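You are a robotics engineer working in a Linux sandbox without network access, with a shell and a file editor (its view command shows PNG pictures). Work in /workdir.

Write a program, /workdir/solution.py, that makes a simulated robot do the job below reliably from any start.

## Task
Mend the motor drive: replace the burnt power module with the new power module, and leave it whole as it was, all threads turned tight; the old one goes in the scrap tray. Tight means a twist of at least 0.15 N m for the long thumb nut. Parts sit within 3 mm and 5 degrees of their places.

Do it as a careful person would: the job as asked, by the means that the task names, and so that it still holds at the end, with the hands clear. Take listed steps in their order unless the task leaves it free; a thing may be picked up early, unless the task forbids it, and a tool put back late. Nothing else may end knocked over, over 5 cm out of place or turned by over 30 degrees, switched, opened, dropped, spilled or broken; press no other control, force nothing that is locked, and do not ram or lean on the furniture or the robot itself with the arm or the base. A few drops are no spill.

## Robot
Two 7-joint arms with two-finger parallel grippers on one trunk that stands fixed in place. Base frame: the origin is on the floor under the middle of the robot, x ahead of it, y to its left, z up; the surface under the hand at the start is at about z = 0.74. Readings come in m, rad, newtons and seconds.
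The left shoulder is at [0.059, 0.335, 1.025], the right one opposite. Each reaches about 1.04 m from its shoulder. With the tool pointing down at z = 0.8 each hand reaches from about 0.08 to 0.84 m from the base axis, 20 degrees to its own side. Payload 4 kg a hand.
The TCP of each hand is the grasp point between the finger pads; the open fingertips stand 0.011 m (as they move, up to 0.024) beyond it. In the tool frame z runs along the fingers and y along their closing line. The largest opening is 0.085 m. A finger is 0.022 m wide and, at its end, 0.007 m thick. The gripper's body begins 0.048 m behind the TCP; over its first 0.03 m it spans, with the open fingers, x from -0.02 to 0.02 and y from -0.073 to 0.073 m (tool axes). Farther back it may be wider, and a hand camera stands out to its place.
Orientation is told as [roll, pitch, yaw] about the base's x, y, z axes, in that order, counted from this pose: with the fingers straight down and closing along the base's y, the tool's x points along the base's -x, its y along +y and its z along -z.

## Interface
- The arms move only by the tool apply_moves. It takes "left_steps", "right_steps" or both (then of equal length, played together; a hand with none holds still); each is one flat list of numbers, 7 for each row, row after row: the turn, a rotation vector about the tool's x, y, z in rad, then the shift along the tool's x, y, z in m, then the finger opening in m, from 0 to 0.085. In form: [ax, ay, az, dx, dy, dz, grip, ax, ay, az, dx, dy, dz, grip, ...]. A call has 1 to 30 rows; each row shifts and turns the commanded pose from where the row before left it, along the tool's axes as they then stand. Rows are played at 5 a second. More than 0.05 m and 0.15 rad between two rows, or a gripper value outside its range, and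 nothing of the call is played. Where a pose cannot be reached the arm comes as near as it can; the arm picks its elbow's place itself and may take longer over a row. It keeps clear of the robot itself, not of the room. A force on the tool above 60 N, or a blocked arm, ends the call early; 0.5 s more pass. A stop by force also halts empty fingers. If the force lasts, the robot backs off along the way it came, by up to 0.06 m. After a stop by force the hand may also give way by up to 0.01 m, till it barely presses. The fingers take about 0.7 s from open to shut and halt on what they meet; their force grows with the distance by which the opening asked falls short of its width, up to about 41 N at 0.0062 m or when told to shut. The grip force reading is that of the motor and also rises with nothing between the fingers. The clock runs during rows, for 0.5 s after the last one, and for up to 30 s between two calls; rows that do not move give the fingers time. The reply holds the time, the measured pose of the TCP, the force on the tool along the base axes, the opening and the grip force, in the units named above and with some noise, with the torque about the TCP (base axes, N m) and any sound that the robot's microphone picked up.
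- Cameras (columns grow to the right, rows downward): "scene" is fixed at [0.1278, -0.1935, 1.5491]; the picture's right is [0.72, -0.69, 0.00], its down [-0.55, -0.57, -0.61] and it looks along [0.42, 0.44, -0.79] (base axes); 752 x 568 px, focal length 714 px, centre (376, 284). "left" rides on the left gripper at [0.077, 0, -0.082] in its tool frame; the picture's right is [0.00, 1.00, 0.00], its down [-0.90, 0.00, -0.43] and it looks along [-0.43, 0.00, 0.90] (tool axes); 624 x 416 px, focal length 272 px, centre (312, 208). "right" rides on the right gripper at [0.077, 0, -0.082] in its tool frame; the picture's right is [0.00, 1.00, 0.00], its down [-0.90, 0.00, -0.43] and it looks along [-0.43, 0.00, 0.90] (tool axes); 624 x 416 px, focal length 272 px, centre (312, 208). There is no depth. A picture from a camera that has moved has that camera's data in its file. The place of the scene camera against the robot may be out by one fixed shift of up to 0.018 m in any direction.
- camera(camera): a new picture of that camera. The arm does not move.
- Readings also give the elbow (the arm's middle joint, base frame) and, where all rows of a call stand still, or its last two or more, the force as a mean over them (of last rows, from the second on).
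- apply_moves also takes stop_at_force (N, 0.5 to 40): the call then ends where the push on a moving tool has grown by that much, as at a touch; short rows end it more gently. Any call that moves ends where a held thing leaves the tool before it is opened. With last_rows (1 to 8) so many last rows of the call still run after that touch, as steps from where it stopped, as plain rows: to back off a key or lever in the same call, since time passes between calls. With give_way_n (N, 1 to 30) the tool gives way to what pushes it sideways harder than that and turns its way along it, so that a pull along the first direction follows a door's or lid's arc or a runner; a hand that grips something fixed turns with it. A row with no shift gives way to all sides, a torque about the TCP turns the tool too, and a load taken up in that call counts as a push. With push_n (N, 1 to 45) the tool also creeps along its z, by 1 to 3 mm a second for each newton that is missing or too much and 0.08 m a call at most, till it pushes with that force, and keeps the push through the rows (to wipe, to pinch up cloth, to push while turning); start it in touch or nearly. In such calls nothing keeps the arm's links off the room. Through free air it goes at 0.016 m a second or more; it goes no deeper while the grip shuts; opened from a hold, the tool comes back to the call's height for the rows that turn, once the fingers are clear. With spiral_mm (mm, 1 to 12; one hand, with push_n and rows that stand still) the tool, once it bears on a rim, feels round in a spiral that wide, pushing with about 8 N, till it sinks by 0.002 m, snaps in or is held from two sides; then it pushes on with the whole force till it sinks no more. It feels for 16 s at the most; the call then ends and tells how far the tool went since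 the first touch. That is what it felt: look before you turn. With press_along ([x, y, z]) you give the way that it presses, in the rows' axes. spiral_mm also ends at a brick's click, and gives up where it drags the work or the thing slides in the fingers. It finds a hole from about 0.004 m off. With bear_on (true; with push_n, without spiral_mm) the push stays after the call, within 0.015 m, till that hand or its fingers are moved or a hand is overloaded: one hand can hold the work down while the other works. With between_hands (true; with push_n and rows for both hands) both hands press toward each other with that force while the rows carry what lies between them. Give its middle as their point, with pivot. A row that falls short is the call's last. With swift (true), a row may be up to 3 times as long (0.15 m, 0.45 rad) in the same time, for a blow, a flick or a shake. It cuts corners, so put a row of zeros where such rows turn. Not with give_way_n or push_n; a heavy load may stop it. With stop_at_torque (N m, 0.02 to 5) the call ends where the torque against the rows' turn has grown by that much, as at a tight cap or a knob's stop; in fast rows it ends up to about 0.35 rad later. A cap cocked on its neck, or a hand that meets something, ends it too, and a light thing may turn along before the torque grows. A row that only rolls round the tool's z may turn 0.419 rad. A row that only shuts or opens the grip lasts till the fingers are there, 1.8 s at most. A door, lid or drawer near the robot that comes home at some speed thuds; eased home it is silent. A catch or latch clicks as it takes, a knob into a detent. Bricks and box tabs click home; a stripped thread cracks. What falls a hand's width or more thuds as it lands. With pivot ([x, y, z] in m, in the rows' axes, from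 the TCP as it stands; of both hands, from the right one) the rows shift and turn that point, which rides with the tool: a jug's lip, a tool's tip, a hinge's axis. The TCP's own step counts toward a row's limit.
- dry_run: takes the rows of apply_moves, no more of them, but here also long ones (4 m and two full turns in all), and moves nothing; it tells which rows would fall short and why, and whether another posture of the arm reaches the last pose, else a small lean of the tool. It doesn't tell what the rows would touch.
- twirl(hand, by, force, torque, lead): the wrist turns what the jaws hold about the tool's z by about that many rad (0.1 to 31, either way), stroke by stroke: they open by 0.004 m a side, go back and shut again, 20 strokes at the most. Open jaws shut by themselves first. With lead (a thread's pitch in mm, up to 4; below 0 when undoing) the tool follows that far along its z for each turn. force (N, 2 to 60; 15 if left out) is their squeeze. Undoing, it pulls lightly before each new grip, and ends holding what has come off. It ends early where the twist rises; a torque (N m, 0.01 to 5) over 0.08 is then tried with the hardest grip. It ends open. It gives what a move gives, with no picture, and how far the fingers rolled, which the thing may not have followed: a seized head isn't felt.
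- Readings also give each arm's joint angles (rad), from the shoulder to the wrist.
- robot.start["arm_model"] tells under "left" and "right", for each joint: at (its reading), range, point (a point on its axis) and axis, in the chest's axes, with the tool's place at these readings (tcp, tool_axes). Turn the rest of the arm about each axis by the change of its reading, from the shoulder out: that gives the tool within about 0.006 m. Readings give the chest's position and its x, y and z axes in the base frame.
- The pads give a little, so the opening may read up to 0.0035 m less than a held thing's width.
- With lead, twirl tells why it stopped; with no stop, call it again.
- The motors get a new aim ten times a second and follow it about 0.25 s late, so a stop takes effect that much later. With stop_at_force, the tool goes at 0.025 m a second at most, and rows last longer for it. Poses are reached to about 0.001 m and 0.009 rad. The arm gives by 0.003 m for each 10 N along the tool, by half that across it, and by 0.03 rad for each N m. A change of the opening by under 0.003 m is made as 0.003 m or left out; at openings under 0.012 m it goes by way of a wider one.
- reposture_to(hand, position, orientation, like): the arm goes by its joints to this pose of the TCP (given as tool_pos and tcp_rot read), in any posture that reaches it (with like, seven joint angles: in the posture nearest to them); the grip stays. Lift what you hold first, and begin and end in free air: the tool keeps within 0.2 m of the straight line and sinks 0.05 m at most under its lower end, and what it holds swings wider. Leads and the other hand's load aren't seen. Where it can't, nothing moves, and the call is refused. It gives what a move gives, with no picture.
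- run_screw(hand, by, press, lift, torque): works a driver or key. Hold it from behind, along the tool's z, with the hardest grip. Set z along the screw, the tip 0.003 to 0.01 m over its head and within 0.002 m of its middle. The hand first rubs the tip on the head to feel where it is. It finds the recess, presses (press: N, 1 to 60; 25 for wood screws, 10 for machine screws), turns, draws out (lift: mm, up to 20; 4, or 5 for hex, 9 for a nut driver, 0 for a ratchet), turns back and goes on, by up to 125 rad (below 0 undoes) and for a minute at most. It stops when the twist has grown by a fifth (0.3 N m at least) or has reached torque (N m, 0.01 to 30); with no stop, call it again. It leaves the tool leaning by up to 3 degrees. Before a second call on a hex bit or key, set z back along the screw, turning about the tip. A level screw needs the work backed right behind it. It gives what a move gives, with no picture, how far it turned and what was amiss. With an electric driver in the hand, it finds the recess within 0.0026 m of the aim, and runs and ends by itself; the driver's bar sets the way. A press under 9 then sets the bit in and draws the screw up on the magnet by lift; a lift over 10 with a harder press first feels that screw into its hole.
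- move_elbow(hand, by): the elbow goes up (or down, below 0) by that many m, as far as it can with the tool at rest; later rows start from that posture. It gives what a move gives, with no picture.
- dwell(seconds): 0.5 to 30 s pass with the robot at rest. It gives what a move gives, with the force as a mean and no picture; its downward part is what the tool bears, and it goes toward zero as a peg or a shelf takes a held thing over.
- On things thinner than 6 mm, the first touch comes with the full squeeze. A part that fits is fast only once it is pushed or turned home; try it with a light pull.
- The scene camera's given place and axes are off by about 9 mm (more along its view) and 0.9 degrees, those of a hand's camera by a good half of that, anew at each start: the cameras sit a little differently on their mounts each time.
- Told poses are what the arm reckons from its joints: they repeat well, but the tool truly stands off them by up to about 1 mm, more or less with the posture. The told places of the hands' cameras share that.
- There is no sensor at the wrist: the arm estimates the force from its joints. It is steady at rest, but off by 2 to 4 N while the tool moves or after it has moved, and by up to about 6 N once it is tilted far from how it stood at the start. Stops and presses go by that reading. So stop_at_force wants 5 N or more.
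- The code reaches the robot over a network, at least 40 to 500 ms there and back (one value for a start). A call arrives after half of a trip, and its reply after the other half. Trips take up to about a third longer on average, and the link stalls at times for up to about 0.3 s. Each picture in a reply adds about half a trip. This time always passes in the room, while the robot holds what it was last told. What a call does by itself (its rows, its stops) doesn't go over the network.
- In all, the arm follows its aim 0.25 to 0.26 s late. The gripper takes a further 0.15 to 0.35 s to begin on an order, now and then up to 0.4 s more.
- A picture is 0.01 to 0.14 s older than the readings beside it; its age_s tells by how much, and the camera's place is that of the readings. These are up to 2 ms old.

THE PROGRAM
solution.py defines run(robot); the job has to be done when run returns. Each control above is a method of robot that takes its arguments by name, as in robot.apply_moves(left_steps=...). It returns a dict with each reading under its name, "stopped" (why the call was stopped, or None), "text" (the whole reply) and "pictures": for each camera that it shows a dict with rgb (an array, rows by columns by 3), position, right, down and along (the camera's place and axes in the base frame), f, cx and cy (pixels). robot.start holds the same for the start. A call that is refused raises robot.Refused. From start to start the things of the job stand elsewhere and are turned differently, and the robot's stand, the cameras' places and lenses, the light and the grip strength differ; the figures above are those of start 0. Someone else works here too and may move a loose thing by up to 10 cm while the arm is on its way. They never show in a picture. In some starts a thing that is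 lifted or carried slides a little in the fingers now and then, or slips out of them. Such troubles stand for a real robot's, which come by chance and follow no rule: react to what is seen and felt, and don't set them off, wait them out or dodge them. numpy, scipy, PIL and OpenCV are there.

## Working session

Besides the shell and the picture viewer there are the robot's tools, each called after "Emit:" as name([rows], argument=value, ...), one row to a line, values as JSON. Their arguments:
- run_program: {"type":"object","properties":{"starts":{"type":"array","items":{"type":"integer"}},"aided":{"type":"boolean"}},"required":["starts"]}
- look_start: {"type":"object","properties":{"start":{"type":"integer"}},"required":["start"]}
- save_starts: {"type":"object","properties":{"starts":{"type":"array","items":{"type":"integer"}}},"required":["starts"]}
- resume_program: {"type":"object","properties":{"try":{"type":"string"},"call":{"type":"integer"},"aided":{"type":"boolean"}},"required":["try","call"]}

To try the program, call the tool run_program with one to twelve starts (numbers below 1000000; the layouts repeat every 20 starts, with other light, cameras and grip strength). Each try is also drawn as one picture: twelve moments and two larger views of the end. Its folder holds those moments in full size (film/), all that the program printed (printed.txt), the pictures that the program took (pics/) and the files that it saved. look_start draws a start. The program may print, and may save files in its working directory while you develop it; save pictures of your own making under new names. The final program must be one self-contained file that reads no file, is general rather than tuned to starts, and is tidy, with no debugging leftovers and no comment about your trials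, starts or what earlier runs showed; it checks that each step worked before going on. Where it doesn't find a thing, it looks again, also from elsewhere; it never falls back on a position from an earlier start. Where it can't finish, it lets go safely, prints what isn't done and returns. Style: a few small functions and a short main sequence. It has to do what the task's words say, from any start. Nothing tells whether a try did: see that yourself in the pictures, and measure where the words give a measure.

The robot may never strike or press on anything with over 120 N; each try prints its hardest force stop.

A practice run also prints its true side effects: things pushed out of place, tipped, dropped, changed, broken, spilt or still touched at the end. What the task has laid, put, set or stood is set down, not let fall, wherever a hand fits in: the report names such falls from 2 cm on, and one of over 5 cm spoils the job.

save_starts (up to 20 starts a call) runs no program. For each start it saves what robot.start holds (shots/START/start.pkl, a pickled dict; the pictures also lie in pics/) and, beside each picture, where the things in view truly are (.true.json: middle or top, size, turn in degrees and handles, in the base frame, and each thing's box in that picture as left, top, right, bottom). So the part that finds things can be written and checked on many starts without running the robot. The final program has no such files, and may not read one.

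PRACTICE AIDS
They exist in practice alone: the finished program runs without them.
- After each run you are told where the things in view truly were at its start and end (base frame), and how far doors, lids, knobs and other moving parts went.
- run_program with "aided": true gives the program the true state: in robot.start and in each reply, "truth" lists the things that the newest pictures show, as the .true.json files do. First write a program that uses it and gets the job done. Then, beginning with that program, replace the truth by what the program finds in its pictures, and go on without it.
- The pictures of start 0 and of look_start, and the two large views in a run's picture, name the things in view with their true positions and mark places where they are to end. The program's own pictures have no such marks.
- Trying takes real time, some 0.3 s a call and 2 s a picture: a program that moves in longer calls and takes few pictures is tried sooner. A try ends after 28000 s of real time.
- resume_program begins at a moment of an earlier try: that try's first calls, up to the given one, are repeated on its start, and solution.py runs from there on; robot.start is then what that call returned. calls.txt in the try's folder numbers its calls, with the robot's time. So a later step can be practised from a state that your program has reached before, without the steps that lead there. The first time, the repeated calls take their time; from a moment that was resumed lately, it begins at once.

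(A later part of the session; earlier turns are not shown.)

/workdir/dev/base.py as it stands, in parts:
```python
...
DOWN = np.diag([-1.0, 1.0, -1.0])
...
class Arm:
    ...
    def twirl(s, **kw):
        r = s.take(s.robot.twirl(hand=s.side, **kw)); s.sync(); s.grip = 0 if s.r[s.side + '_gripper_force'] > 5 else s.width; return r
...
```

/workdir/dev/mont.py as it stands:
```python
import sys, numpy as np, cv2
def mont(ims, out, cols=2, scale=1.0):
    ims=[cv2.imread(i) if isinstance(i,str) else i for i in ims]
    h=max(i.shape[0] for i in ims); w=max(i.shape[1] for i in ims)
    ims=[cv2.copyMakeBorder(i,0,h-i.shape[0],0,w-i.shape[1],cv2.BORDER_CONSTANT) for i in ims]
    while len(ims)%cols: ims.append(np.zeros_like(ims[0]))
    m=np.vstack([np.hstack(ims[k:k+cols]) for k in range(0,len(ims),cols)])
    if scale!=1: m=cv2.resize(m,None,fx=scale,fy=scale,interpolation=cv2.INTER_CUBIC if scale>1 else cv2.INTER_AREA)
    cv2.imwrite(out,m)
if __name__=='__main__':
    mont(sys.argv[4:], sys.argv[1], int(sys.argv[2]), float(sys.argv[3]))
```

Emit:
run_program(starts=[1,2,3,4,5,6,7,8,9,10], aided=true)

```text
start 1: the program ran to its end; ended at 63 s after 33 calls; force stops 0; side effects: none; picture: runs/010_start1/film.png
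truly, at the start (base frame, m): motor drive base middle [0.643, -0.081, 0.764], turned -142.0 degrees; new power module middle [0.498, -0.183, 0.749], turned -85.0 degrees; module cooler middle [0.643, -0.081, 0.788], turned -142.0 degrees; long thumb nut middle [0.677, -0.054, 0.796], turned -142.0 degrees; long thumb nut middle [0.608, -0.109, 0.796], turned -142.0 degrees; burnt power module middle [0.643, -0.081, 0.764], turned -142.0 degrees; scrap top [0.383, 0.062, 0.744], turned 166.0 degrees; scrap tray middle [0.383, 0.062, 0.754], turned 166.0 degrees; radio module middle [0.53, 0.375, 0.749], turned -90.0 degrees; yellow patch plug middle [0.573, -0.388, 0.746], turned -90.0 degrees; clip-in fan middle [0.6, 0.365, 0.749], turned -90.0 degrees; yellow patch lead middle [0.464, -0.412, 0.743]; yellow patch plug middle [0.573, -0.436, 0.746], turned -90.0 degrees; four-pole plug middle [0.525, 0.435, 0.751], turned -90.0 degrees; three-pole plug middle [0.59, 0.435, 0.751], turned -90.0 degrees; red patch plug middle [0.573, -0.492, 0.746], turned -90.0 degrees
truly, at the end (base frame, m): motor drive base middle [0.643, -0.081, 0.764], turned -142.0 degrees; new power module middle [0.438, -0.186, 0.749], turned -87.0 degrees; module cooler middle [0.643, -0.081, 0.788], turned -142.0 degrees; long thumb nut middle [0.677, -0.054, 0.796], turned -142.0 degrees; long thumb nut middle [0.608, -0.109, 0.796], turned -142.0 degrees; burnt power module middle [0.643, -0.081, 0.764], turned -142.0 degrees; scrap top [0.383, 0.062, 0.744], turned 166.0 degrees; yellow patch plug middle [0.573, -0.388, 0.746], turned -90.0 degrees; yellow patch lead middle [0.464, -0.412, 0.743]; four-pole plug middle [0.525, 0.435, 0.751], turned -90.0 degrees; yellow patch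 plug middle [0.573, -0.436, 0.746], turned -90.0 degrees; radio module middle [0.53, 0.375, 0.749], turned -90.0 degrees; node chassis middle [0.55, 0.56, 0.761], turned -90.0 degrees; scrap tray middle [0.383, 0.062, 0.754], turned 166.0 degrees; three-pole plug middle [0.59, 0.435, 0.751], turned -90.0 degrees; stub antenna middle [0.645, 0.457, 0.772], turned 90.0 degrees
right 63.0

start 2: the program ran to its end; ended at 42 s after 33 calls; force stops 0; side effects: none; picture: runs/010_start2/film.png
truly, at the start (base frame, m): motor drive base middle [0.492, 0.054, 0.764], turned -99.0 degrees; new power module middle [0.477, -0.08, 0.749], turned -78.0 degrees; module cooler middle [0.492, 0.054, 0.788], turned -99.0 degrees; long thumb nut middle [0.499, 0.097, 0.796], turned -99.0 degrees; long thumb nut middle [0.485, 0.011, 0.796], turned -99.0 degrees; scrap top [0.465, 0.264, 0.744], turned -102.0 degrees; scrap tray middle [0.465, 0.264, 0.754], turned -102.0 degrees; radio module middle [0.48, 0.475, 0.749], turned -90.0 degrees; clip-in fan middle [0.55, 0.465, 0.749], turned -90.0 degrees; four-pole plug middle [0.475, 0.535, 0.751], turned -90.0 degrees; three-pole plug middle [0.54, 0.535, 0.751], turned -90.0 degrees; yellow patch plug middle [0.523, -0.288, 0.746], turned -90.0 degrees; yellow patch lead middle [0.413, -0.312, 0.743]; stub antenna middle [0.595, 0.557, 0.772], turned 90.0 degrees; yellow patch plug middle [0.523, -0.336, 0.746], turned -90.0 degrees; motor drive leaflet middle [0.795, 0.045, 0.873], turned -86.0 degrees
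truly, at the end (base frame, m): motor drive base middle [0.492, 0.054, 0.764], turned -99.0 degrees; new power module middle [0.477, -0.08, 0.749], turned -78.0 degrees; module cooler middle [0.492, 0.054, 0.788], turned -99.0 degrees; long thumb nut middle [0.499, 0.097, 0.796], turned -99.0 degrees; long thumb nut middle [0.485, 0.011, 0.796], turned -99.0 degrees; scrap top [0.465, 0.264, 0.744], turned -102.0 degrees; yellow patch plug middle [0.523, -0.288, 0.746], turned -90.0 degrees; radio module middle [0.48, 0.475, 0.749], turned -90.0 degrees; four-pole plug middle [0.475, 0.535, 0.751], turned -90.0 degrees; yellow patch lead middle [0.413, -0.312, 0.743]; three-pole plug middle [0.54, 0.535, 0.751], turned -90.0 degrees; clip-in fan middle [0.55, 0.465, 0.749], turned -90.0 degrees; yellow patch plug middle [0.523, -0.336, 0.746], turned -90.0 degrees; stub antenna middle [0.595, 0.557, 0.772], turned 90.0 degrees; brass thumb nut middle [0.595, 0.595, 0.755], turned 90.0 degrees; node chassis middle [0.5, 0.66, 0.761], turned -90.0 degrees
right 41.9

start 3: the program crashed; ended at 32 s after 16 calls; force stops 0; side effects: none; picture: runs/010_start3/film.png
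truly, at the start (base frame, m): motor drive base middle [0.478, 0.075, 0.764], turned -62.0 degrees; new power module middle [0.449, -0.055, 0.749], turned -78.0 degrees; module cooler middle [0.478, 0.075, 0.788], turned -62.0 degrees; long thumb nut middle [0.457, 0.113, 0.796], turned -62.0 degrees; long thumb nut middle [0.499, 0.036, 0.796], turned -62.0 degrees; burnt power module middle [0.478, 0.075, 0.764], turned -62.0 degrees; scrap top [0.602, 0.302, 0.744], turned -112.0 degrees; yellow patch plug middle [0.622, -0.238, 0.746], turned -90.0 degrees; yellow patch lead middle [0.513, -0.262, 0.743]; yellow patch plug middle [0.622, -0.286, 0.746], turned -90.0 degrees; scrap tray middle [0.602, 0.302, 0.754], turned -112.0 degrees; red patch plug middle [0.622, -0.342, 0.746], turned -90.0 degrees; red patch lead middle [0.513, -0.366, 0.743]; radio module middle [0.581, 0.525, 0.749], turned -90.0 degrees; red patch plug middle [0.622, -0.39, 0.746], turned -90.0 degrees; clip-in fan middle [0.651, 0.515, 0.749], turned -90.0 degrees
truly, at the end (base frame, m): motor drive base middle [0.478, 0.075, 0.764], turned -62.0 degrees; new power module middle [0.449, -0.055, 0.749], turned -78.0 degrees; module cooler middle [0.478, 0.075, 0.788], turned -62.0 degrees; long thumb nut middle [0.457, 0.113, 0.796], turned -62.0 degrees; long thumb nut middle [0.499, 0.036, 0.796], turned -62.0 degrees; burnt power module middle [0.478, 0.075, 0.764], turned -62.0 degrees; scrap top [0.602, 0.302, 0.744], turned -112.0 degrees; red patch lead middle [0.513, -0.366, 0.743]; green patch plug middle [0.623, -0.444, 0.746], turned -90.0 degrees; scrap tray middle [0.602, 0.302, 0.754], turned -112.0 degrees; yellow patch lead middle [0.513, -0.262, 0.743]; red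 patch plug middle [0.622, -0.39, 0.746], turned -90.0 degrees; yellow patch plug middle [0.622, -0.238, 0.746], turned -90.0 degrees; red patch plug middle [0.622, -0.342, 0.746], turned -90.0 degrees; yellow patch plug middle [0.622, -0.286, 0.746], turned -90.0 degrees
UNREACHED t=31.8 p=[0.4512, 0.0347, 0.8601] rot=[0.002, 0.002, 1.915] F=[-0.2, 0.2, -1.3] T=[-0.13, 0.02, 0.04] w=0.085 gf=0.1 q7=-0.309 ez=1.197 stop=
     >> left hand out of reach, approached as far as the arm can: row 3 (row 3: joint 1 at its end (1 is at the shoulder); short by 0.034 m and 0.07 rad)
Traceback (most recent call last):
  File "solution.py", line 69, in run
    try: work(robot)
         ~~~~^^^^^^^
  File "solution.py", line 90, in work
    view(mc, my, 0.86); r = snap(A, 'mod')
    ~~~~^^^^^^^^^^^^^^
  File "solution.py", line 80, in view
    A.go(np.array([t[0], t[1], z]) - down(y)[:, 0] * back, R, still=1)
    ~~~~^^^^^^^^^^^^^^^^^^^^^^^^^^^^^^^^^^^^^^^^^^^^^^^^^^^^^^^^^^^^^^
  File "solution.py", line 47, in go
    return s.play(s.rows(p, R, s.grip, step) + [[0]*6 + [s.grip]] * still, **kw)
           ~~~~~~^^^^^^^^^^^^^^^^^^^^^^^^^^^^^^^^^^^^^^^^^^^^^^^^^^^^^^^^^^^^^^^
  File "solution.py", line 40, in play
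    if 'out of reach' in r['text']: s.show('UNREACHED'); s.sync(); raise RuntimeError('reach')
                                                                   ^^^^^^^^^^^^^^^^^^^^^^^^^^^
RuntimeError: reach

start 4: the program ran to its end; ended at 50 s after 33 calls; force stops 0; side effects: none; picture: runs/010_start4/film.png
truly, at the start (base frame, m): motor drive base middle [0.444, -0.043, 0.764], turned -132.0 degrees; new power module middle [0.438, -0.188, 0.749], turned -99.0 degrees; module cooler middle [0.444, -0.043, 0.788], turned -132.0 degrees; long thumb nut middle [0.473, -0.01, 0.796], turned -132.0 degrees; long thumb nut middle [0.414, -0.075, 0.796], turned -132.0 degrees; burnt power module middle [0.444, -0.043, 0.764], turned -132.0 degrees; scrap top [0.442, 0.196, 0.744], turned -82.0 degrees; scrap tray middle [0.442, 0.196, 0.754], turned -82.0 degrees; radio module middle [0.53, 0.425, 0.749], turned -90.0 degrees; clip-in fan middle [0.6, 0.415, 0.749], turned -90.0 degrees; yellow patch plug middle [0.573, -0.338, 0.746], turned -90.0 degrees; yellow patch lead middle [0.464, -0.362, 0.743]; motor drive leaflet middle [0.797, 0.053, 0.873], turned -85.0 degrees; yellow patch plug middle [0.573, -0.386, 0.746], turned -90.0 degrees; four-pole plug middle [0.525, 0.485, 0.751], turned -90.0 degrees; three-pole plug middle [0.59, 0.485, 0.751], turned -90.0 degrees
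truly, at the end (base frame, m): motor drive base middle [0.444, -0.043, 0.764], turned -132.0 degrees; new power module middle [0.438, -0.187, 0.749], turned -99.0 degrees; module cooler middle [0.444, -0.043, 0.788], turned -132.0 degrees; long thumb nut middle [0.473, -0.01, 0.796], turned -132.0 degrees; long thumb nut middle [0.414, -0.075, 0.796], turned -132.0 degrees; burnt power module middle [0.444, -0.043, 0.764], turned -132.0 degrees; scrap top [0.442, 0.196, 0.744], turned -82.0 degrees; yellow patch lead middle [0.464, -0.362, 0.743]; yellow patch plug middle [0.573, -0.338, 0.746], turned -90.0 degrees; four-pole plug middle [0.525, 0.485, 0.751], turned -90.0 degrees; radio module middle [0.53, 0.425, 0.749], turned -90.0 degrees; three-pole plug middle [0.59, 0.485, 0.751], turned -90.0 degrees; red patch lead middle [0.464, -0.466, 0.743]; clip-in fan middle [0.6, 0.415, 0.749], turned -90.0 degrees; node chassis middle [0.55, 0.61, 0.761], turned -90.0 degrees; stub antenna middle [0.645, 0.507, 0.772], turned 90.0 degrees
right 49.9

start 5: the program ran to its end; ended at 49 s after 33 calls; force stops 0; side effects: none; picture: runs/010_start5/film.png
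truly, at the start (base frame, m): motor drive base middle [0.61, -0.017, 0.764], turned -113.0 degrees; new power module middle [0.481, -0.153, 0.749], turned -103.0 degrees; module cooler middle [0.61, -0.017, 0.788], turned -113.0 degrees; long thumb nut middle [0.627, 0.023, 0.796], turned -113.0 degrees; long thumb nut middle [0.593, -0.058, 0.796], turned -113.0 degrees; burnt power module middle [0.61, -0.017, 0.764], turned -113.0 degrees; scrap top [0.557, 0.231, 0.744], turned -88.0 degrees; yellow patch plug middle [0.573, -0.338, 0.746], turned -90.0 degrees; yellow patch lead middle [0.464, -0.362, 0.743]; yellow patch plug middle [0.573, -0.386, 0.746], turned -90.0 degrees; scrap tray middle [0.557, 0.231, 0.754], turned -88.0 degrees; red patch plug middle [0.573, -0.442, 0.746], turned -90.0 degrees; red patch lead middle [0.464, -0.466, 0.743]; radio module middle [0.53, 0.425, 0.749], turned -90.0 degrees; red patch plug middle [0.573, -0.49, 0.746], turned -90.0 degrees; clip-in fan middle [0.6, 0.415, 0.749], turned -90.0 degrees
truly, at the end (base frame, m): motor drive base middle [0.61, -0.017, 0.764], turned -113.0 degrees; new power module middle [0.481, -0.153, 0.749], turned -103.0 degrees; module cooler middle [0.61, -0.017, 0.788], turned -113.0 degrees; long thumb nut middle [0.627, 0.023, 0.796], turned -113.0 degrees; long thumb nut middle [0.593, -0.058, 0.796], turned -113.0 degrees; burnt power module middle [0.61, -0.017, 0.764], turned -113.0 degrees; scrap top [0.557, 0.231, 0.744], turned -88.0 degrees; yellow patch lead middle [0.464, -0.362, 0.743]; four-pole plug middle [0.525, 0.485, 0.751], turned -90.0 degrees; radio module middle [0.53, 0.425, 0.749], turned -90.0 degrees; three-pole plug middle [0.59, 0.485, 0.751],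 turned -90.0 degrees; clip-in fan middle [0.6, 0.415, 0.749], turned -90.0 degrees; node chassis middle [0.55, 0.61, 0.761], turned -90.0 degrees; stub antenna middle [0.645, 0.507, 0.772], turned 90.0 degrees; brass thumb nut middle [0.645, 0.545, 0.755], turned 90.0 degrees; red patch lead middle [0.464, -0.466, 0.743]
right 48.5

start 6: the program ran to its end; ended at 45 s after 33 calls; force stops 0; side effects: none; picture: runs/010_start6/film.png
truly, at the start (base frame, m): motor drive base middle [0.414, -0.033, 0.764], turned -42.0 degrees; new power module middle [0.454, -0.172, 0.749], turned -65.0 degrees; module cooler middle [0.414, -0.033, 0.788], turned -42.0 degrees; long thumb nut middle [0.381, -0.003, 0.796], turned -42.0 degrees; long thumb nut middle [0.447, -0.062, 0.796], turned -42.0 degrees; burnt power module middle [0.414, -0.033, 0.764], turned -42.0 degrees; scrap top [0.503, 0.17, 0.744], turned -79.0 degrees; scrap tray middle [0.503, 0.17, 0.754], turned -79.0 degrees; radio module middle [0.53, 0.425, 0.749], turned -90.0 degrees; clip-in fan middle [0.6, 0.415, 0.749], turned -90.0 degrees; yellow patch lead middle [0.464, -0.362, 0.743]; yellow patch plug middle [0.573, -0.338, 0.746], turned -90.0 degrees; four-pole plug middle [0.525, 0.485, 0.751], turned -90.0 degrees; three-pole plug middle [0.59, 0.485, 0.751], turned -90.0 degrees; yellow patch plug middle [0.573, -0.386, 0.746], turned -90.0 degrees; stub antenna middle [0.645, 0.507, 0.772], turned 90.0 degrees
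truly, at the end (base frame, m): motor drive base middle [0.414, -0.033, 0.764], turned -42.0 degrees; new power module middle [0.455, -0.172, 0.749], turned -65.0 degrees; module cooler middle [0.414, -0.033, 0.788], turned -42.0 degrees; long thumb nut middle [0.381, -0.003, 0.796], turned -42.0 degrees; long thumb nut middle [0.447, -0.062, 0.796], turned -42.0 degrees; burnt power module middle [0.414, -0.033, 0.764], turned -42.0 degrees; scrap top [0.503, 0.17, 0.744], turned -79.0 degrees; yellow patch lead middle [0.464, -0.362, 0.743]; yellow patch plug middle [0.573, -0.338, 0.746], turned -90.0 degrees; four-pole plug middle [0.525, 0.485, 0.751], turned -90.0 degrees; yellow patch plug middle [0.573, -0.386, 0.746], turned -90.0 degrees; radio module middle [0.53, 0.425, 0.749], turned -90.0 degrees; three-pole plug middle [0.59, 0.485, 0.751], turned -90.0 degrees; clip-in fan middle [0.6, 0.415, 0.749], turned -90.0 degrees; node chassis middle [0.55, 0.61, 0.761], turned -90.0 degrees; red patch plug middle [0.573, -0.442, 0.746], turned -90.0 degrees
right 44.5

start 7: the program ran to its end; ended at 52 s after 34 calls; force stops 0; side effects: none; picture: runs/010_start7/film.png
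truly, at the start (base frame, m): motor drive base middle [0.516, 0.028, 0.764], turned -41.0 degrees; new power module middle [0.631, -0.123, 0.749], turned -66.0 degrees; module cooler middle [0.516, 0.028, 0.788], turned -41.0 degrees; long thumb nut middle [0.483, 0.058, 0.796], turned -41.0 degrees; long thumb nut middle [0.549, -0.001, 0.796], turned -41.0 degrees; burnt power module middle [0.516, 0.028, 0.764], turned -41.0 degrees; scrap top [0.536, 0.252, 0.744], turned -86.0 degrees; scrap tray middle [0.536, 0.252, 0.754], turned -86.0 degrees; clip-in fan middle [0.6, 0.465, 0.749], turned -90.0 degrees; radio module middle [0.53, 0.475, 0.749], turned -90.0 degrees; yellow patch plug middle [0.573, -0.288, 0.746], turned -90.0 degrees; three-pole plug middle [0.59, 0.535, 0.751], turned -90.0 degrees; four-pole plug middle [0.525, 0.535, 0.751], turned -90.0 degrees; stub antenna middle [0.645, 0.557, 0.772], turned 90.0 degrees; yellow patch lead middle [0.463, -0.312, 0.743]; yellow patch plug middle [0.573, -0.336, 0.746], turned -90.0 degrees
truly, at the end (base frame, m): motor drive base middle [0.516, 0.028, 0.764], turned -41.0 degrees; new power module middle [0.631, -0.123, 0.749], turned -66.0 degrees; module cooler middle [0.516, 0.028, 0.788], turned -41.0 degrees; long thumb nut middle [0.483, 0.058, 0.796], turned -41.0 degrees; long thumb nut middle [0.549, -0.001, 0.796], turned -41.0 degrees; burnt power module middle [0.516, 0.028, 0.764], turned -41.0 degrees; scrap top [0.536, 0.252, 0.744], turned -86.0 degrees; yellow patch plug middle [0.573, -0.288, 0.746], turned -90.0 degrees; yellow patch plug middle [0.573, -0.336, 0.746], turned -90.0 degrees; radio module middle [0.53, 0.475, 0.749], turned -90.0 degrees; four-pole plug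 middle [0.525, 0.535, 0.751], turned -90.0 degrees; yellow patch lead middle [0.463, -0.312, 0.743]; red patch plug middle [0.573, -0.392, 0.746], turned -90.0 degrees; three-pole plug middle [0.59, 0.535, 0.751], turned -90.0 degrees; clip-in fan middle [0.6, 0.465, 0.749], turned -90.0 degrees; motor drive leaflet middle [0.866, 0.106, 0.873], turned -87.0 degrees
right 51.9

start 8: the program ran to its end; ended at 49 s after 33 calls; force stops 0; side effects: none; picture: runs/010_start8/film.png
truly, at the start (base frame, m): motor drive base middle [0.6, -0.106, 0.764], turned -141.0 degrees; new power module middle [0.487, -0.253, 0.749], turned -100.0 degrees; module cooler middle [0.6, -0.106, 0.788], turned -141.0 degrees; long thumb nut middle [0.634, -0.079, 0.796], turned -141.0 degrees; long thumb nut middle [0.566, -0.134, 0.796], turned -141.0 degrees; burnt power module middle [0.6, -0.106, 0.764], turned -141.0 degrees; scrap top [0.454, 0.112, 0.744], turned -57.0 degrees; scrap tray middle [0.454, 0.112, 0.754], turned -57.0 degrees; yellow patch plug middle [0.573, -0.438, 0.746], turned -90.0 degrees; yellow patch lead middle [0.464, -0.462, 0.743]; yellow patch plug middle [0.573, -0.486, 0.746], turned -90.0 degrees; radio module middle [0.53, 0.325, 0.749], turned -90.0 degrees; clip-in fan middle [0.6, 0.315, 0.749], turned -90.0 degrees; red patch plug middle [0.573, -0.542, 0.746], turned -90.0 degrees; four-pole plug middle [0.525, 0.385, 0.751], turned -90.0 degrees
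truly, at the end (base frame, m): motor drive base middle [0.6, -0.106, 0.764], turned -141.0 degrees; new power module middle [0.466, -0.189, 0.749], turned -78.0 degrees; module cooler middle [0.6, -0.106, 0.788], turned -141.0 degrees; long thumb nut middle [0.634, -0.079, 0.796], turned -141.0 degrees; long thumb nut middle [0.566, -0.134, 0.796], turned -141.0 degrees; burnt power module middle [0.6, -0.106, 0.764], turned -141.0 degrees; scrap top [0.454, 0.112, 0.744], turned -57.0 degrees; yellow patch plug middle [0.573, -0.438, 0.746], turned -90.0 degrees; yellow patch lead middle [0.464, -0.462, 0.743]; yellow patch plug middle [0.573, -0.486, 0.746], turned -90.0 degrees; four-pole plug middle [0.525, 0.385, 0.751], turned -90.0 degrees; node chassis middle [0.55, 0.51, 0.761], turned -90.0 degrees; radio module middle [0.53, 0.325, 0.749], turned -90.0 degrees; three-pole plug middle [0.59, 0.385, 0.751], turned -90.0 degrees; computer board middle [0.54, 0.675, 0.771], turned -90.0 degrees; stub antenna middle [0.645, 0.407, 0.772], turned 90.0 degrees
right 48.6

start 9: the program ran to its end; ended at 47 s after 33 calls; force stops 0; side effects: none; picture: runs/010_start9/film.png
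truly, at the start (base frame, m): motor drive base middle [0.612, 0.071, 0.764], turned -122.0 degrees; new power module middle [0.486, -0.085, 0.749], turned -84.0 degrees; module cooler middle [0.612, 0.071, 0.788], turned -122.0 degrees; long thumb nut middle [0.635, 0.108, 0.796], turned -122.0 degrees; long thumb nut middle [0.588, 0.034, 0.796], turned -122.0 degrees; burnt power module middle [0.612, 0.071, 0.764], turned -122.0 degrees; scrap top [0.424, 0.088, 0.744], turned -101.0 degrees; scrap tray middle [0.424, 0.088, 0.754], turned -101.0 degrees; yellow patch lead middle [0.463, -0.262, 0.743]; yellow patch plug middle [0.572, -0.238, 0.746], turned -90.0 degrees; radio module middle [0.531, 0.525, 0.749], turned -90.0 degrees; clip-in fan middle [0.601, 0.515, 0.749], turned -90.0 degrees; yellow patch plug middle [0.572, -0.286, 0.746], turned -90.0 degrees; red patch lead middle [0.463, -0.366, 0.743]; red patch plug middle [0.572, -0.342, 0.746], turned -90.0 degrees; motor drive leaflet middle [0.849, 0.102, 0.873], turned -102.0 degrees
truly, at the end (base frame, m): motor drive base middle [0.612, 0.071, 0.764], turned -122.0 degrees; new power module middle [0.485, -0.085, 0.749], turned -84.0 degrees; module cooler middle [0.612, 0.071, 0.788], turned -122.0 degrees; long thumb nut middle [0.635, 0.108, 0.796], turned -122.0 degrees; long thumb nut middle [0.588, 0.034, 0.796], turned -122.0 degrees; scrap top [0.424, 0.088, 0.744], turned -101.0 degrees; yellow patch plug middle [0.572, -0.238, 0.746], turned -90.0 degrees; yellow patch lead middle [0.463, -0.262, 0.743]; scrap tray middle [0.424, 0.088, 0.754], turned -101.0 degrees; yellow patch plug middle [0.572, -0.286, 0.746], turned -90.0 degrees; red patch lead middle [0.463, -0.366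, 0.743]; green patch plug middle [0.573, -0.444, 0.746], turned -90.0 degrees; red patch plug middle [0.572, -0.342, 0.746], turned -90.0 degrees; red patch plug middle [0.572, -0.39, 0.746], turned -90.0 degrees; motor drive leaflet middle [0.849, 0.102, 0.873], turned -102.0 degrees; mains adapter box middle [0.541, -0.825, 0.76], turned -6.0 degrees
left 46.5

start 10: the program ran to its end; ended at 64 s after 34 calls; force stops 0; side effects: none; picture: runs/010_start10/film.png
truly, at the start (base frame, m): motor drive base middle [0.479, 0.161, 0.764], turned -96.0 degrees; new power module middle [0.522, -0.096, 0.749], turned -86.0 degrees; module cooler middle [0.479, 0.161, 0.788], turned -96.0 degrees; long thumb nut middle [0.483, 0.204, 0.796], turned -96.0 degrees; long thumb nut middle [0.474, 0.117, 0.796], turned -96.0 degrees; burnt power module middle [0.479, 0.161, 0.764], turned -96.0 degrees; scrap top [0.632, 0.168, 0.744], turned -97.0 degrees; radio module middle [0.581, 0.425, 0.749], turned -90.0 degrees; yellow patch plug middle [0.622, -0.338, 0.746], turned -90.0 degrees; four-pole plug middle [0.576, 0.485, 0.751], turned -90.0 degrees; yellow patch lead middle [0.513, -0.362, 0.743]; clip-in fan middle [0.651, 0.415, 0.749], turned -90.0 degrees; three-pole plug middle [0.641, 0.485, 0.751], turned -90.0 degrees; yellow patch plug middle [0.622, -0.386, 0.746], turned -90.0 degrees; stub antenna middle [0.696, 0.507, 0.772], turned 90.0 degrees; scrap tray middle [0.632, 0.168, 0.754], turned -97.0 degrees
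truly, at the end (base frame, m): motor drive base middle [0.479, 0.161, 0.764], turned -96.0 degrees; new power module middle [0.524, -0.096, 0.749], turned -86.0 degrees; module cooler middle [0.479, 0.161, 0.788], turned -96.0 degrees; long thumb nut middle [0.483, 0.204, 0.796], turned -96.0 degrees; long thumb nut middle [0.474, 0.117, 0.796], turned -96.0 degrees; burnt power module middle [0.479, 0.161, 0.764], turned -96.0 degrees; scrap top [0.632, 0.168, 0.744], turned -97.0 degrees; red patch lead middle [0.513, -0.466, 0.743]; yellow patch plug middle [0.622, -0.338, 0.746], turned -90.0 degrees; yellow patch lead middle [0.513, -0.362, 0.743]; scrap tray middle [0.632, 0.168, 0.754], turned -97.0 degrees; red patch plug middle [0.622, -0.49, 0.746], turned -90.0 degrees; red patch plug middle [0.622, -0.442, 0.746], turned -90.0 degrees; green patch plug middle [0.623, -0.544, 0.746], turned -90.0 degrees; yellow patch plug middle [0.622, -0.386, 0.746], turned -90.0 degrees; motor drive leaflet middle [0.859, 0.094, 0.873], turned -103.0 degrees
left 63.5
```

```bash
cd /workdir; ls runs; ls runs/010*; df -h . | tail -1
```

```text
002_start0
003_start0
004_start0
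005_start0
006_start0
007_start0
008_start0
009_start0
010_start1
010_start10
010_start2
010_start3
010_start4
010_start5
010_start6
010_start7
010_start8
010_start9
runs/010_start1:
calls.txt
film
film.png
log.pkl
pics
printed.txt
solution.py

runs/010_start10:
calls.txt
film
film.png
log.pkl
pics
printed.txt
solution.py

runs/010_start2:
calls.txt
film
film.png
log.pkl
pics
printed.txt
solution.py

runs/010_start3:
calls.txt
film
film.png
log.pkl
pics
printed.txt
solution.py

runs/010_start4:
calls.txt
film
film.png
log.pkl
pics
printed.txt
solution.py

runs/010_start5:
calls.txt
film
film.png
log.pkl
pics
printed.txt
solution.py

runs/010_start6:
calls.txt
film
film.png
log.pkl
pics
printed.txt
solution.py

runs/010_start7:
calls.txt
film
film.png
log.pkl
pics
printed.txt
solution.py

runs/010_start8:
calls.txt
film
film.png
log.pkl
pics
printed.txt
solution.py

runs/010_start9:
calls.txt
film
film.png
log.pkl
pics
printed.txt
solution.py
/dev/vda        252G  1.8G   80G   3% /
```

```bash
cd /workdir
python3 -c "
import pickle, numpy as np
np.set_printoptions(precision=2, suppress=True, linewidth=150)
for s in (3,9,1,6):
    print(s, pickle.load(open(f'shots/{s}/start.pkl','rb'))['left_joint angles' if s in (3,9) else 'right_joint angles'])
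    for e in pickle.load(open(f'runs/010_start{s}/log.pkl','rb'))[:9]:
        print('  ',e['tag'], e['side'], e['p'], np.array(e['q']))
"; cut -d' ' -f2,4 runs/010_start1/calls.txt | tr '\n' ' '
```

```text
3 [2.115, -0.724, 1.342, 1.677, 0.705, 1.639, 2.353]
   far left [0.5  0.08 0.92] [ 2.99 -0.86  1.94  1.54  0.82  1.32  1.51]
   cal left [0.5  0.08 0.87] [ 3.01 -0.92  2.01  1.61  0.88  1.21  1.47]
   cal left [0.46 0.09 0.87] [ 3.06 -0.77  2.17  1.71  0.72  1.06 -0.58]
   cal left [0.48 0.06 0.87] [ 3.06 -0.95  1.95  1.61  0.92  1.24 -2.83]
   tilt left [0.48 0.08 0.87] [ 2.84 -1.17  1.52  1.98  1.46  1.33 -1.15]
   nut left [0.5  0.04 0.86] [ 3.06 -1.21  1.65  1.51  1.2   1.51 -0.33]
   nut left [0.46 0.11 0.86] [ 2.86 -1.16  1.6   1.79  1.18  1.46 -0.4 ]
9 [-0.33, 0.51, -0.763, 1.496, 0.36, 1.281, 2.669]
   far left [0.63 0.08 0.92] [ 0.21  0.9  -0.51  0.95  0.4   1.38  1.92]
   cal left [0.63 0.08 0.87] [ 0.2   0.94 -0.49  1.03  0.42  1.26  1.9 ]
   cal left [0.59 0.08 0.87] [ 0.43  0.81 -0.02  1.2   0.02  1.12 -0.  ]
   cal left [0.61 0.05 0.87] [ 0.67  0.91  0.47  1.07 -0.39  1.24 -1.89]
   tilt left [0.61 0.07 0.87] [ 0.39  0.68 -0.07  1.52  0.08  0.64 -0.05]
   nut left [0.59 0.03 0.86] [ 0.28  0.92 -0.5   1.12  0.43  1.2   1.36]
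   nut left [0.64 0.11 0.86] [ 0.15  0.95 -0.51  1.07  0.43  1.22  1.51]
   mod left [ 0.48 -0.06  0.86] [ 0.58  0.83 -0.34  1.25  0.28  1.1   0.53]
   mod low left [ 0.49 -0.09  0.81] [ 0.61  0.93 -0.32  1.23  0.3   1.03  0.5 ]
1 [-0.487, 0.515, -1.107, 1.463, 0.461, 1.445, 2.517]
   far right [ 0.66 -0.09  0.92] [ 0.15  1.01 -0.72  0.8   0.59  1.49  1.87]
   cal right [ 0.66 -0.09  0.87] [ 0.13  1.05 -0.7   0.89  0.6   1.37  1.84]
   cal right [ 0.62 -0.09  0.87] [ 0.28  0.89 -0.28  1.07  0.23  1.2  -0.13]
   cal right [ 0.65 -0.06  0.87] [ 0.5   0.95  0.19  0.92 -0.16  1.28 -2.03]
   tilt right [ 0.64 -0.08  0.87] [ 0.23  0.75 -0.3   1.42  0.32  0.7  -0.23]
   nut right [ 0.61 -0.11  0.86] [ 0.2   0.87 -0.38  1.19  0.32  1.14  0.07]
   nut right [ 0.68 -0.05  0.86] [ 0.32  1.09 -0.35  0.69  0.32  1.4   0.12]
   mod right [ 0.5  -0.2   0.86] [-0.15  0.67 -0.67  1.73  0.5   0.92  0.94]
   mod low right [ 0.5  -0.18  0.81] [-0.06  0.75 -0.6   1.76  0.56  0.81  0.85]
6 [-0.204, 0.302, -0.808, 1.541, 0.22, 1.393, 2.522]
   far right [ 0.43 -0.04  0.92] [ 0.26  0.59 -0.64  1.59  0.39  1.08  1.81]
   cal right [ 0.43 -0.04  0.87] [ 0.28  0.66 -0.6   1.66  0.44  0.95  1.77]
   cal right [ 0.4  -0.05  0.87] [ 0.65  0.52 -0.07  1.79  0.04  0.83 -0.02]
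   cal right [ 0.41 -0.01  0.87] [ 1.07  0.61  0.52  1.7  -0.36  0.93 -1.81]
   tilt right [ 0.41 -0.03  0.87] [ 0.6   0.42 -0.12  2.04  0.12  0.38 -0.09]
   nut right [ 0.45 -0.06  0.86] [ 0.19  0.69 -0.65  1.68  0.5   0.94  1.38]
   nut right [ 0.38 -0.    0.86] [ 0.38  0.66 -0.65  1.73  0.49  0.91  1.19]
   mod right [ 0.46 -0.19  0.86] [-0.06  0.58 -0.57  1.84  0.41  0.83  1.3 ]
   mod low right [ 0.45 -0.17  0.81] [ 0.04  0.67 -0.5   1.89  0.48  0.7   1.19]
3.4 apply_moves 6.4 apply_moves 7.0 camera 9.0 apply_moves 9.6 camera 14.3 apply_moves 14.9 camera 19.5 apply_moves 20.2 camera 25.2 apply_moves 25.9 camera 28.2 apply_moves 28.8 camera 30.8 apply_moves 31.3 camera 34.4 apply_moves 35.0 camera 36.6 apply_moves 38.4 apply_moves 38.9 camera 41.0 apply_moves 43.3 apply_moves 43.8 camera 46.0 apply_moves 46.7 camera 49.7 apply_moves 50.2 camera 53.2 apply_moves 55.1 apply_moves 55.7 camera 59.2 apply_moves 61.1 apply_moves 63.0 apply_moves 
```

```bash
cd /workdir
python3 -c "
import pickle, numpy as np, sys
sys.path.insert(0,'dev')
from mont import mont
ims=[]
for s in (1,4,5,6,7,9,10,2):
    L=pickle.load(open(f'runs/010_start{s}/log.pkl','rb'))
    for tag in ('cal','mod','carried'):
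        e=[e for e in L if e['tag']==tag][0]
        ims.append(e['pic']['rgb'][30:350,170:450,::-1])
mont(ims,'tmp/a.png',6,1.0)
"
```

```text
(no output)
```

View /workdir/tmp/a.png

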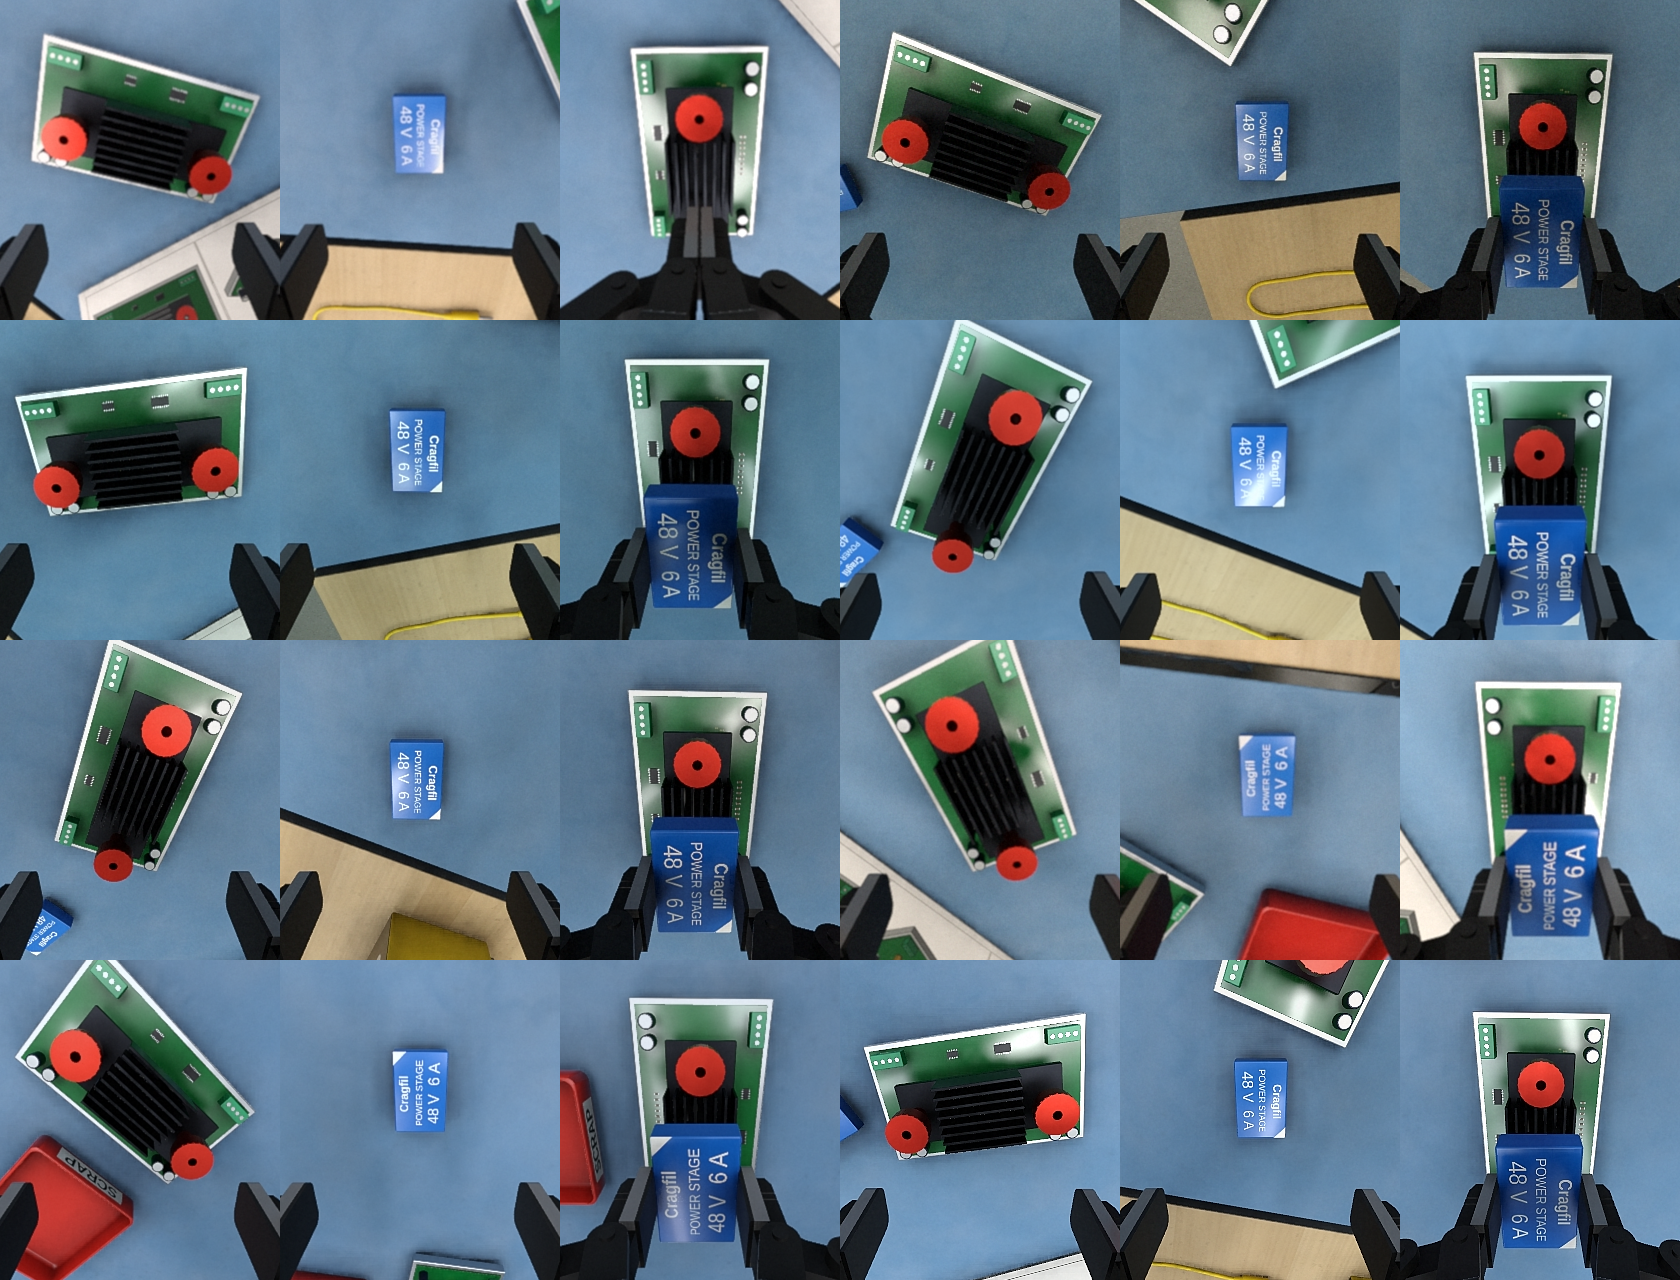

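```bash
cd /workdir; python3 -c "
import pickle, numpy as np
np.set_printoptions(precision=4, suppress=True, linewidth=150)
for s in (1,8,10):
    print(s)
    for e in pickle.load(open(f'runs/010_start{s}/log.pkl','rb')):
        m=[t for t in e['truth'] if t['name']=='new power module']
        if e['tag'] not in ('cal','tilt'): print('  ',e['tag'], e['p'], e['width'], m and (m[0]['centre'], m[0]['yaw'], m[0]['tilt']))
"
```

```text
1
   far [ 0.659  -0.093   0.9205] 0.0852 ([0.498, -0.183, 0.749], -85.0, 0)
   nut [ 0.6082 -0.108   0.8606] 0.0852 ([0.498, -0.183, 0.749], -85.0, 0)
   nut [ 0.6776 -0.0532  0.8605] 0.0852 ([0.498, -0.183, 0.749], -85.0, 0)
   mod [ 0.499  -0.2027  0.8607] 0.0852 ([0.498, -0.183, 0.749], -85.0, 0)
   mod low [ 0.498  -0.1826  0.81  ] 0.0604 ([0.498, -0.183, 0.749], -85.0, 0)
   held [ 0.4976 -0.1826  0.7705] 0.0367 ([0.498, -0.183, 0.749], -85.0, 0)
   lifted [ 0.4976 -0.1835  0.8712] 0.026 ([0.445, -0.185, 0.749], -89.0, 180)
   carried [ 0.6422 -0.0804  0.8701] 0.0 ([0.445, -0.185, 0.749], -89.0, 180)
   back [ 0.4979 -0.1828  0.7845] 0.0 ([0.445, -0.185, 0.749], -89.0, 180)
8
   far [ 0.6154 -0.1178  0.9194] 0.0851 ([0.487, -0.253, 0.749], -100.0, 0)
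   nut [ 0.5653 -0.1337  0.8603] 0.0851 ([0.487, -0.253, 0.749], -100.0, 0)
   nut [ 0.6336 -0.0784  0.8596] 0.0851 ([0.487, -0.253, 0.749], -100.0, 0)
   mod [ 0.4828 -0.273   0.86  ] 0.0851 ([0.487, -0.253, 0.749], -100.0, 0)
   mod low [ 0.4864 -0.2529  0.8098] 0.0605 ([0.487, -0.253, 0.749], -100.0, 0)
   held [ 0.4859 -0.2527  0.7703] 0.0 ([0.466, -0.189, 0.749], -78.0, 0)
   lifted [ 0.4865 -0.2532  0.8704] 0.0 ([0.466, -0.189, 0.749], -78.0, 0)
   carried [ 0.5989 -0.1052  0.8699] 0.0 ([0.466, -0.189, 0.749], -78.0, 0)
   back [ 0.4859 -0.2532  0.7846] 0.0 ([0.466, -0.189, 0.749], -78.0, 0)
10
   far [0.4953 0.1727 0.9207] 0.085 ([0.522, -0.096, 0.749], -86.0, 0)
   nut [0.4752 0.1168 0.8611] 0.085 ([0.522, -0.096, 0.749], -86.0, 0)
   nut [0.4839 0.205  0.8607] 0.085 ([0.522, -0.096, 0.749], -86.0, 0)
   mod [ 0.5216 -0.0769  0.8609] 0.085 ([0.522, -0.096, 0.749], -86.0, 0)
   mod low [ 0.5235 -0.0969  0.8113] 0.0605 ([0.522, -0.096, 0.749], -86.0, 0)
   held [ 0.5231 -0.0969  0.7717] 0.0367 ([0.524, -0.096, 0.749], -86.0, 0)
   lifted [ 0.5233 -0.0959  0.8707] 0.0367 ([0.524, -0.095, 0.848], -86.0, 0)
   carried [0.4794 0.1613 0.8703] 0.0367 ([0.48, 0.162, 0.846], -96.0, 1)
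   back [ 0.5232 -0.0967  0.7859] 0.0367 ([0.523, -0.096, 0.762], -86.0, 1)
```

```bash
cd /workdir
cat > dev/vis0.py <<'EOF'
import numpy as np, cv2, pickle, json
from scipy.spatial.transform import Rotation as Rot
from scipy.ndimage import map_coordinates
def pose(p=(0,0,0), R=np.eye(3)):
    T = np.eye(4); T[:3,:3] = R; T[:3,3] = p; return T
def twist(d): return pose(d[:3], Rot.from_rotvec(d[3:]).as_matrix())
def flat(x, y, z, yaw): return twist([x, y, z, 0, 0, yaw])
def carry(T, P): return P @ T[:3,:3].T + T[:3,3]
inv = np.linalg.inv
class View:
    def __init__(s, pic):
        s.rgb = pic['rgb']; s.f = pic['f']; s.c = np.array([pic['cx'], pic['cy']]) - 0.5
        s.told = pose(pic['position'], Rot.from_matrix(np.array([pic['right'], pic['down'], pic['along']]).T).as_matrix())
        s.img = cv2.GaussianBlur(s.rgb.astype(np.float32), (0,0), 0.6)
        s.fix = np.eye(4)
    @property
    def T(s): return s.told @ s.fix
    def px(s, P, T=None):
        Q = carry(inv(s.T if T is None else T), P); return s.c + s.f * Q[..., :2] / Q[..., 2:]
    def ground(s, uv, z):
        d = s.T[:3,:3] @ np.r_[(np.array(uv) - s.c) / s.f, 1]; return s.T[:3,3] + d * (z - s.T[2,3]) / d[2]
def load(path):
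    pic = json.load(open(path + '.json')); pic['rgb'] = cv2.imread(path + '.png')[..., ::-1].copy(); return View(pic)
def ortho(v, T, z, ext=(0.09, 0.06), res=0.000125):
    xs = np.arange(-ext[0], ext[0], res); ys = -np.arange(-ext[1], ext[1], res)
    X, Y = np.meshgrid(xs, ys); uv = v.px(carry(T, np.stack([X, Y, np.full_like(X, z)], -1))).astype(np.float32)
    im = cv2.remap(v.rgb, uv[..., 0], uv[..., 1], cv2.INTER_CUBIC)[..., ::-1].copy()
    for x in np.arange(-0.09, 0.091, 0.01):
        k = int(round((x + ext[0]) / res)); cv2.line(im, (k, 0), (k, im.shape[0]), (0, 255, 255) if abs(x) < 1e-6 else (160, 160, 0), 1)
    for y in np.arange(-0.09, 0.091, 0.01):
        k = int(round((y + ext[1]) / res)); cv2.line(im, (0, k), (im.shape[1], k), (0, 255, 255) if abs(y) < 1e-6 else (160, 160, 0), 1)
    return im
EOF
ls runs/005_start0/pics/*right.json | tail -n 5; python3 - <<'EOF'
import sys; sys.path.insert(0,'/workdir/dev')
from vis0 import *
import glob
from mont import mont
fs=sorted(glob.glob('/workdir/runs/005_start0/pics/*right.json'))[-4:]
ims=[]
for f in (fs[1],fs[3]):
    im=cv2.imread(f[:-5]+'.png')
    ims.append(cv2.resize(im[50:380,215:445] if f==fs[1] else im[95:285,105:520],None,fx=3.2 if f==fs[1] else 2.2,fy=3.2 if f==fs[1] else 2.2,interpolation=cv2.INTER_CUBIC))
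a=ims[0]; b=ims[1]
f6=sorted(glob.glob('/workdir/runs/002_start0/pics/*right.png'))
c=cv2.resize(cv2.imread(f6[4])[120:295,170:450],None,fx=3.26,fy=3.26,interpolation=cv2.INTER_CUBIC)
out=np.zeros((a.shape[0],a.shape[1]+915,3),np.uint8); out[:,:a.shape[1]]=a; out[:b.shape[0],a.shape[1]:a.shape[1]+b.shape[1]]=b
out[440:440+c.shape[0],a.shape[1]:a.shape[1]+c.shape[1]]=(255*(c/255)**0.6).astype(np.uint8)
cv2.imwrite('/workdir/tmp/a.png',out)
EOF
```

```text
runs/005_start0/pics/104_right.json
runs/005_start0/pics/106_right.json
runs/005_start0/pics/108_right.json
runs/005_start0/pics/110_right.json
runs/005_start0/pics/114_right.json
```

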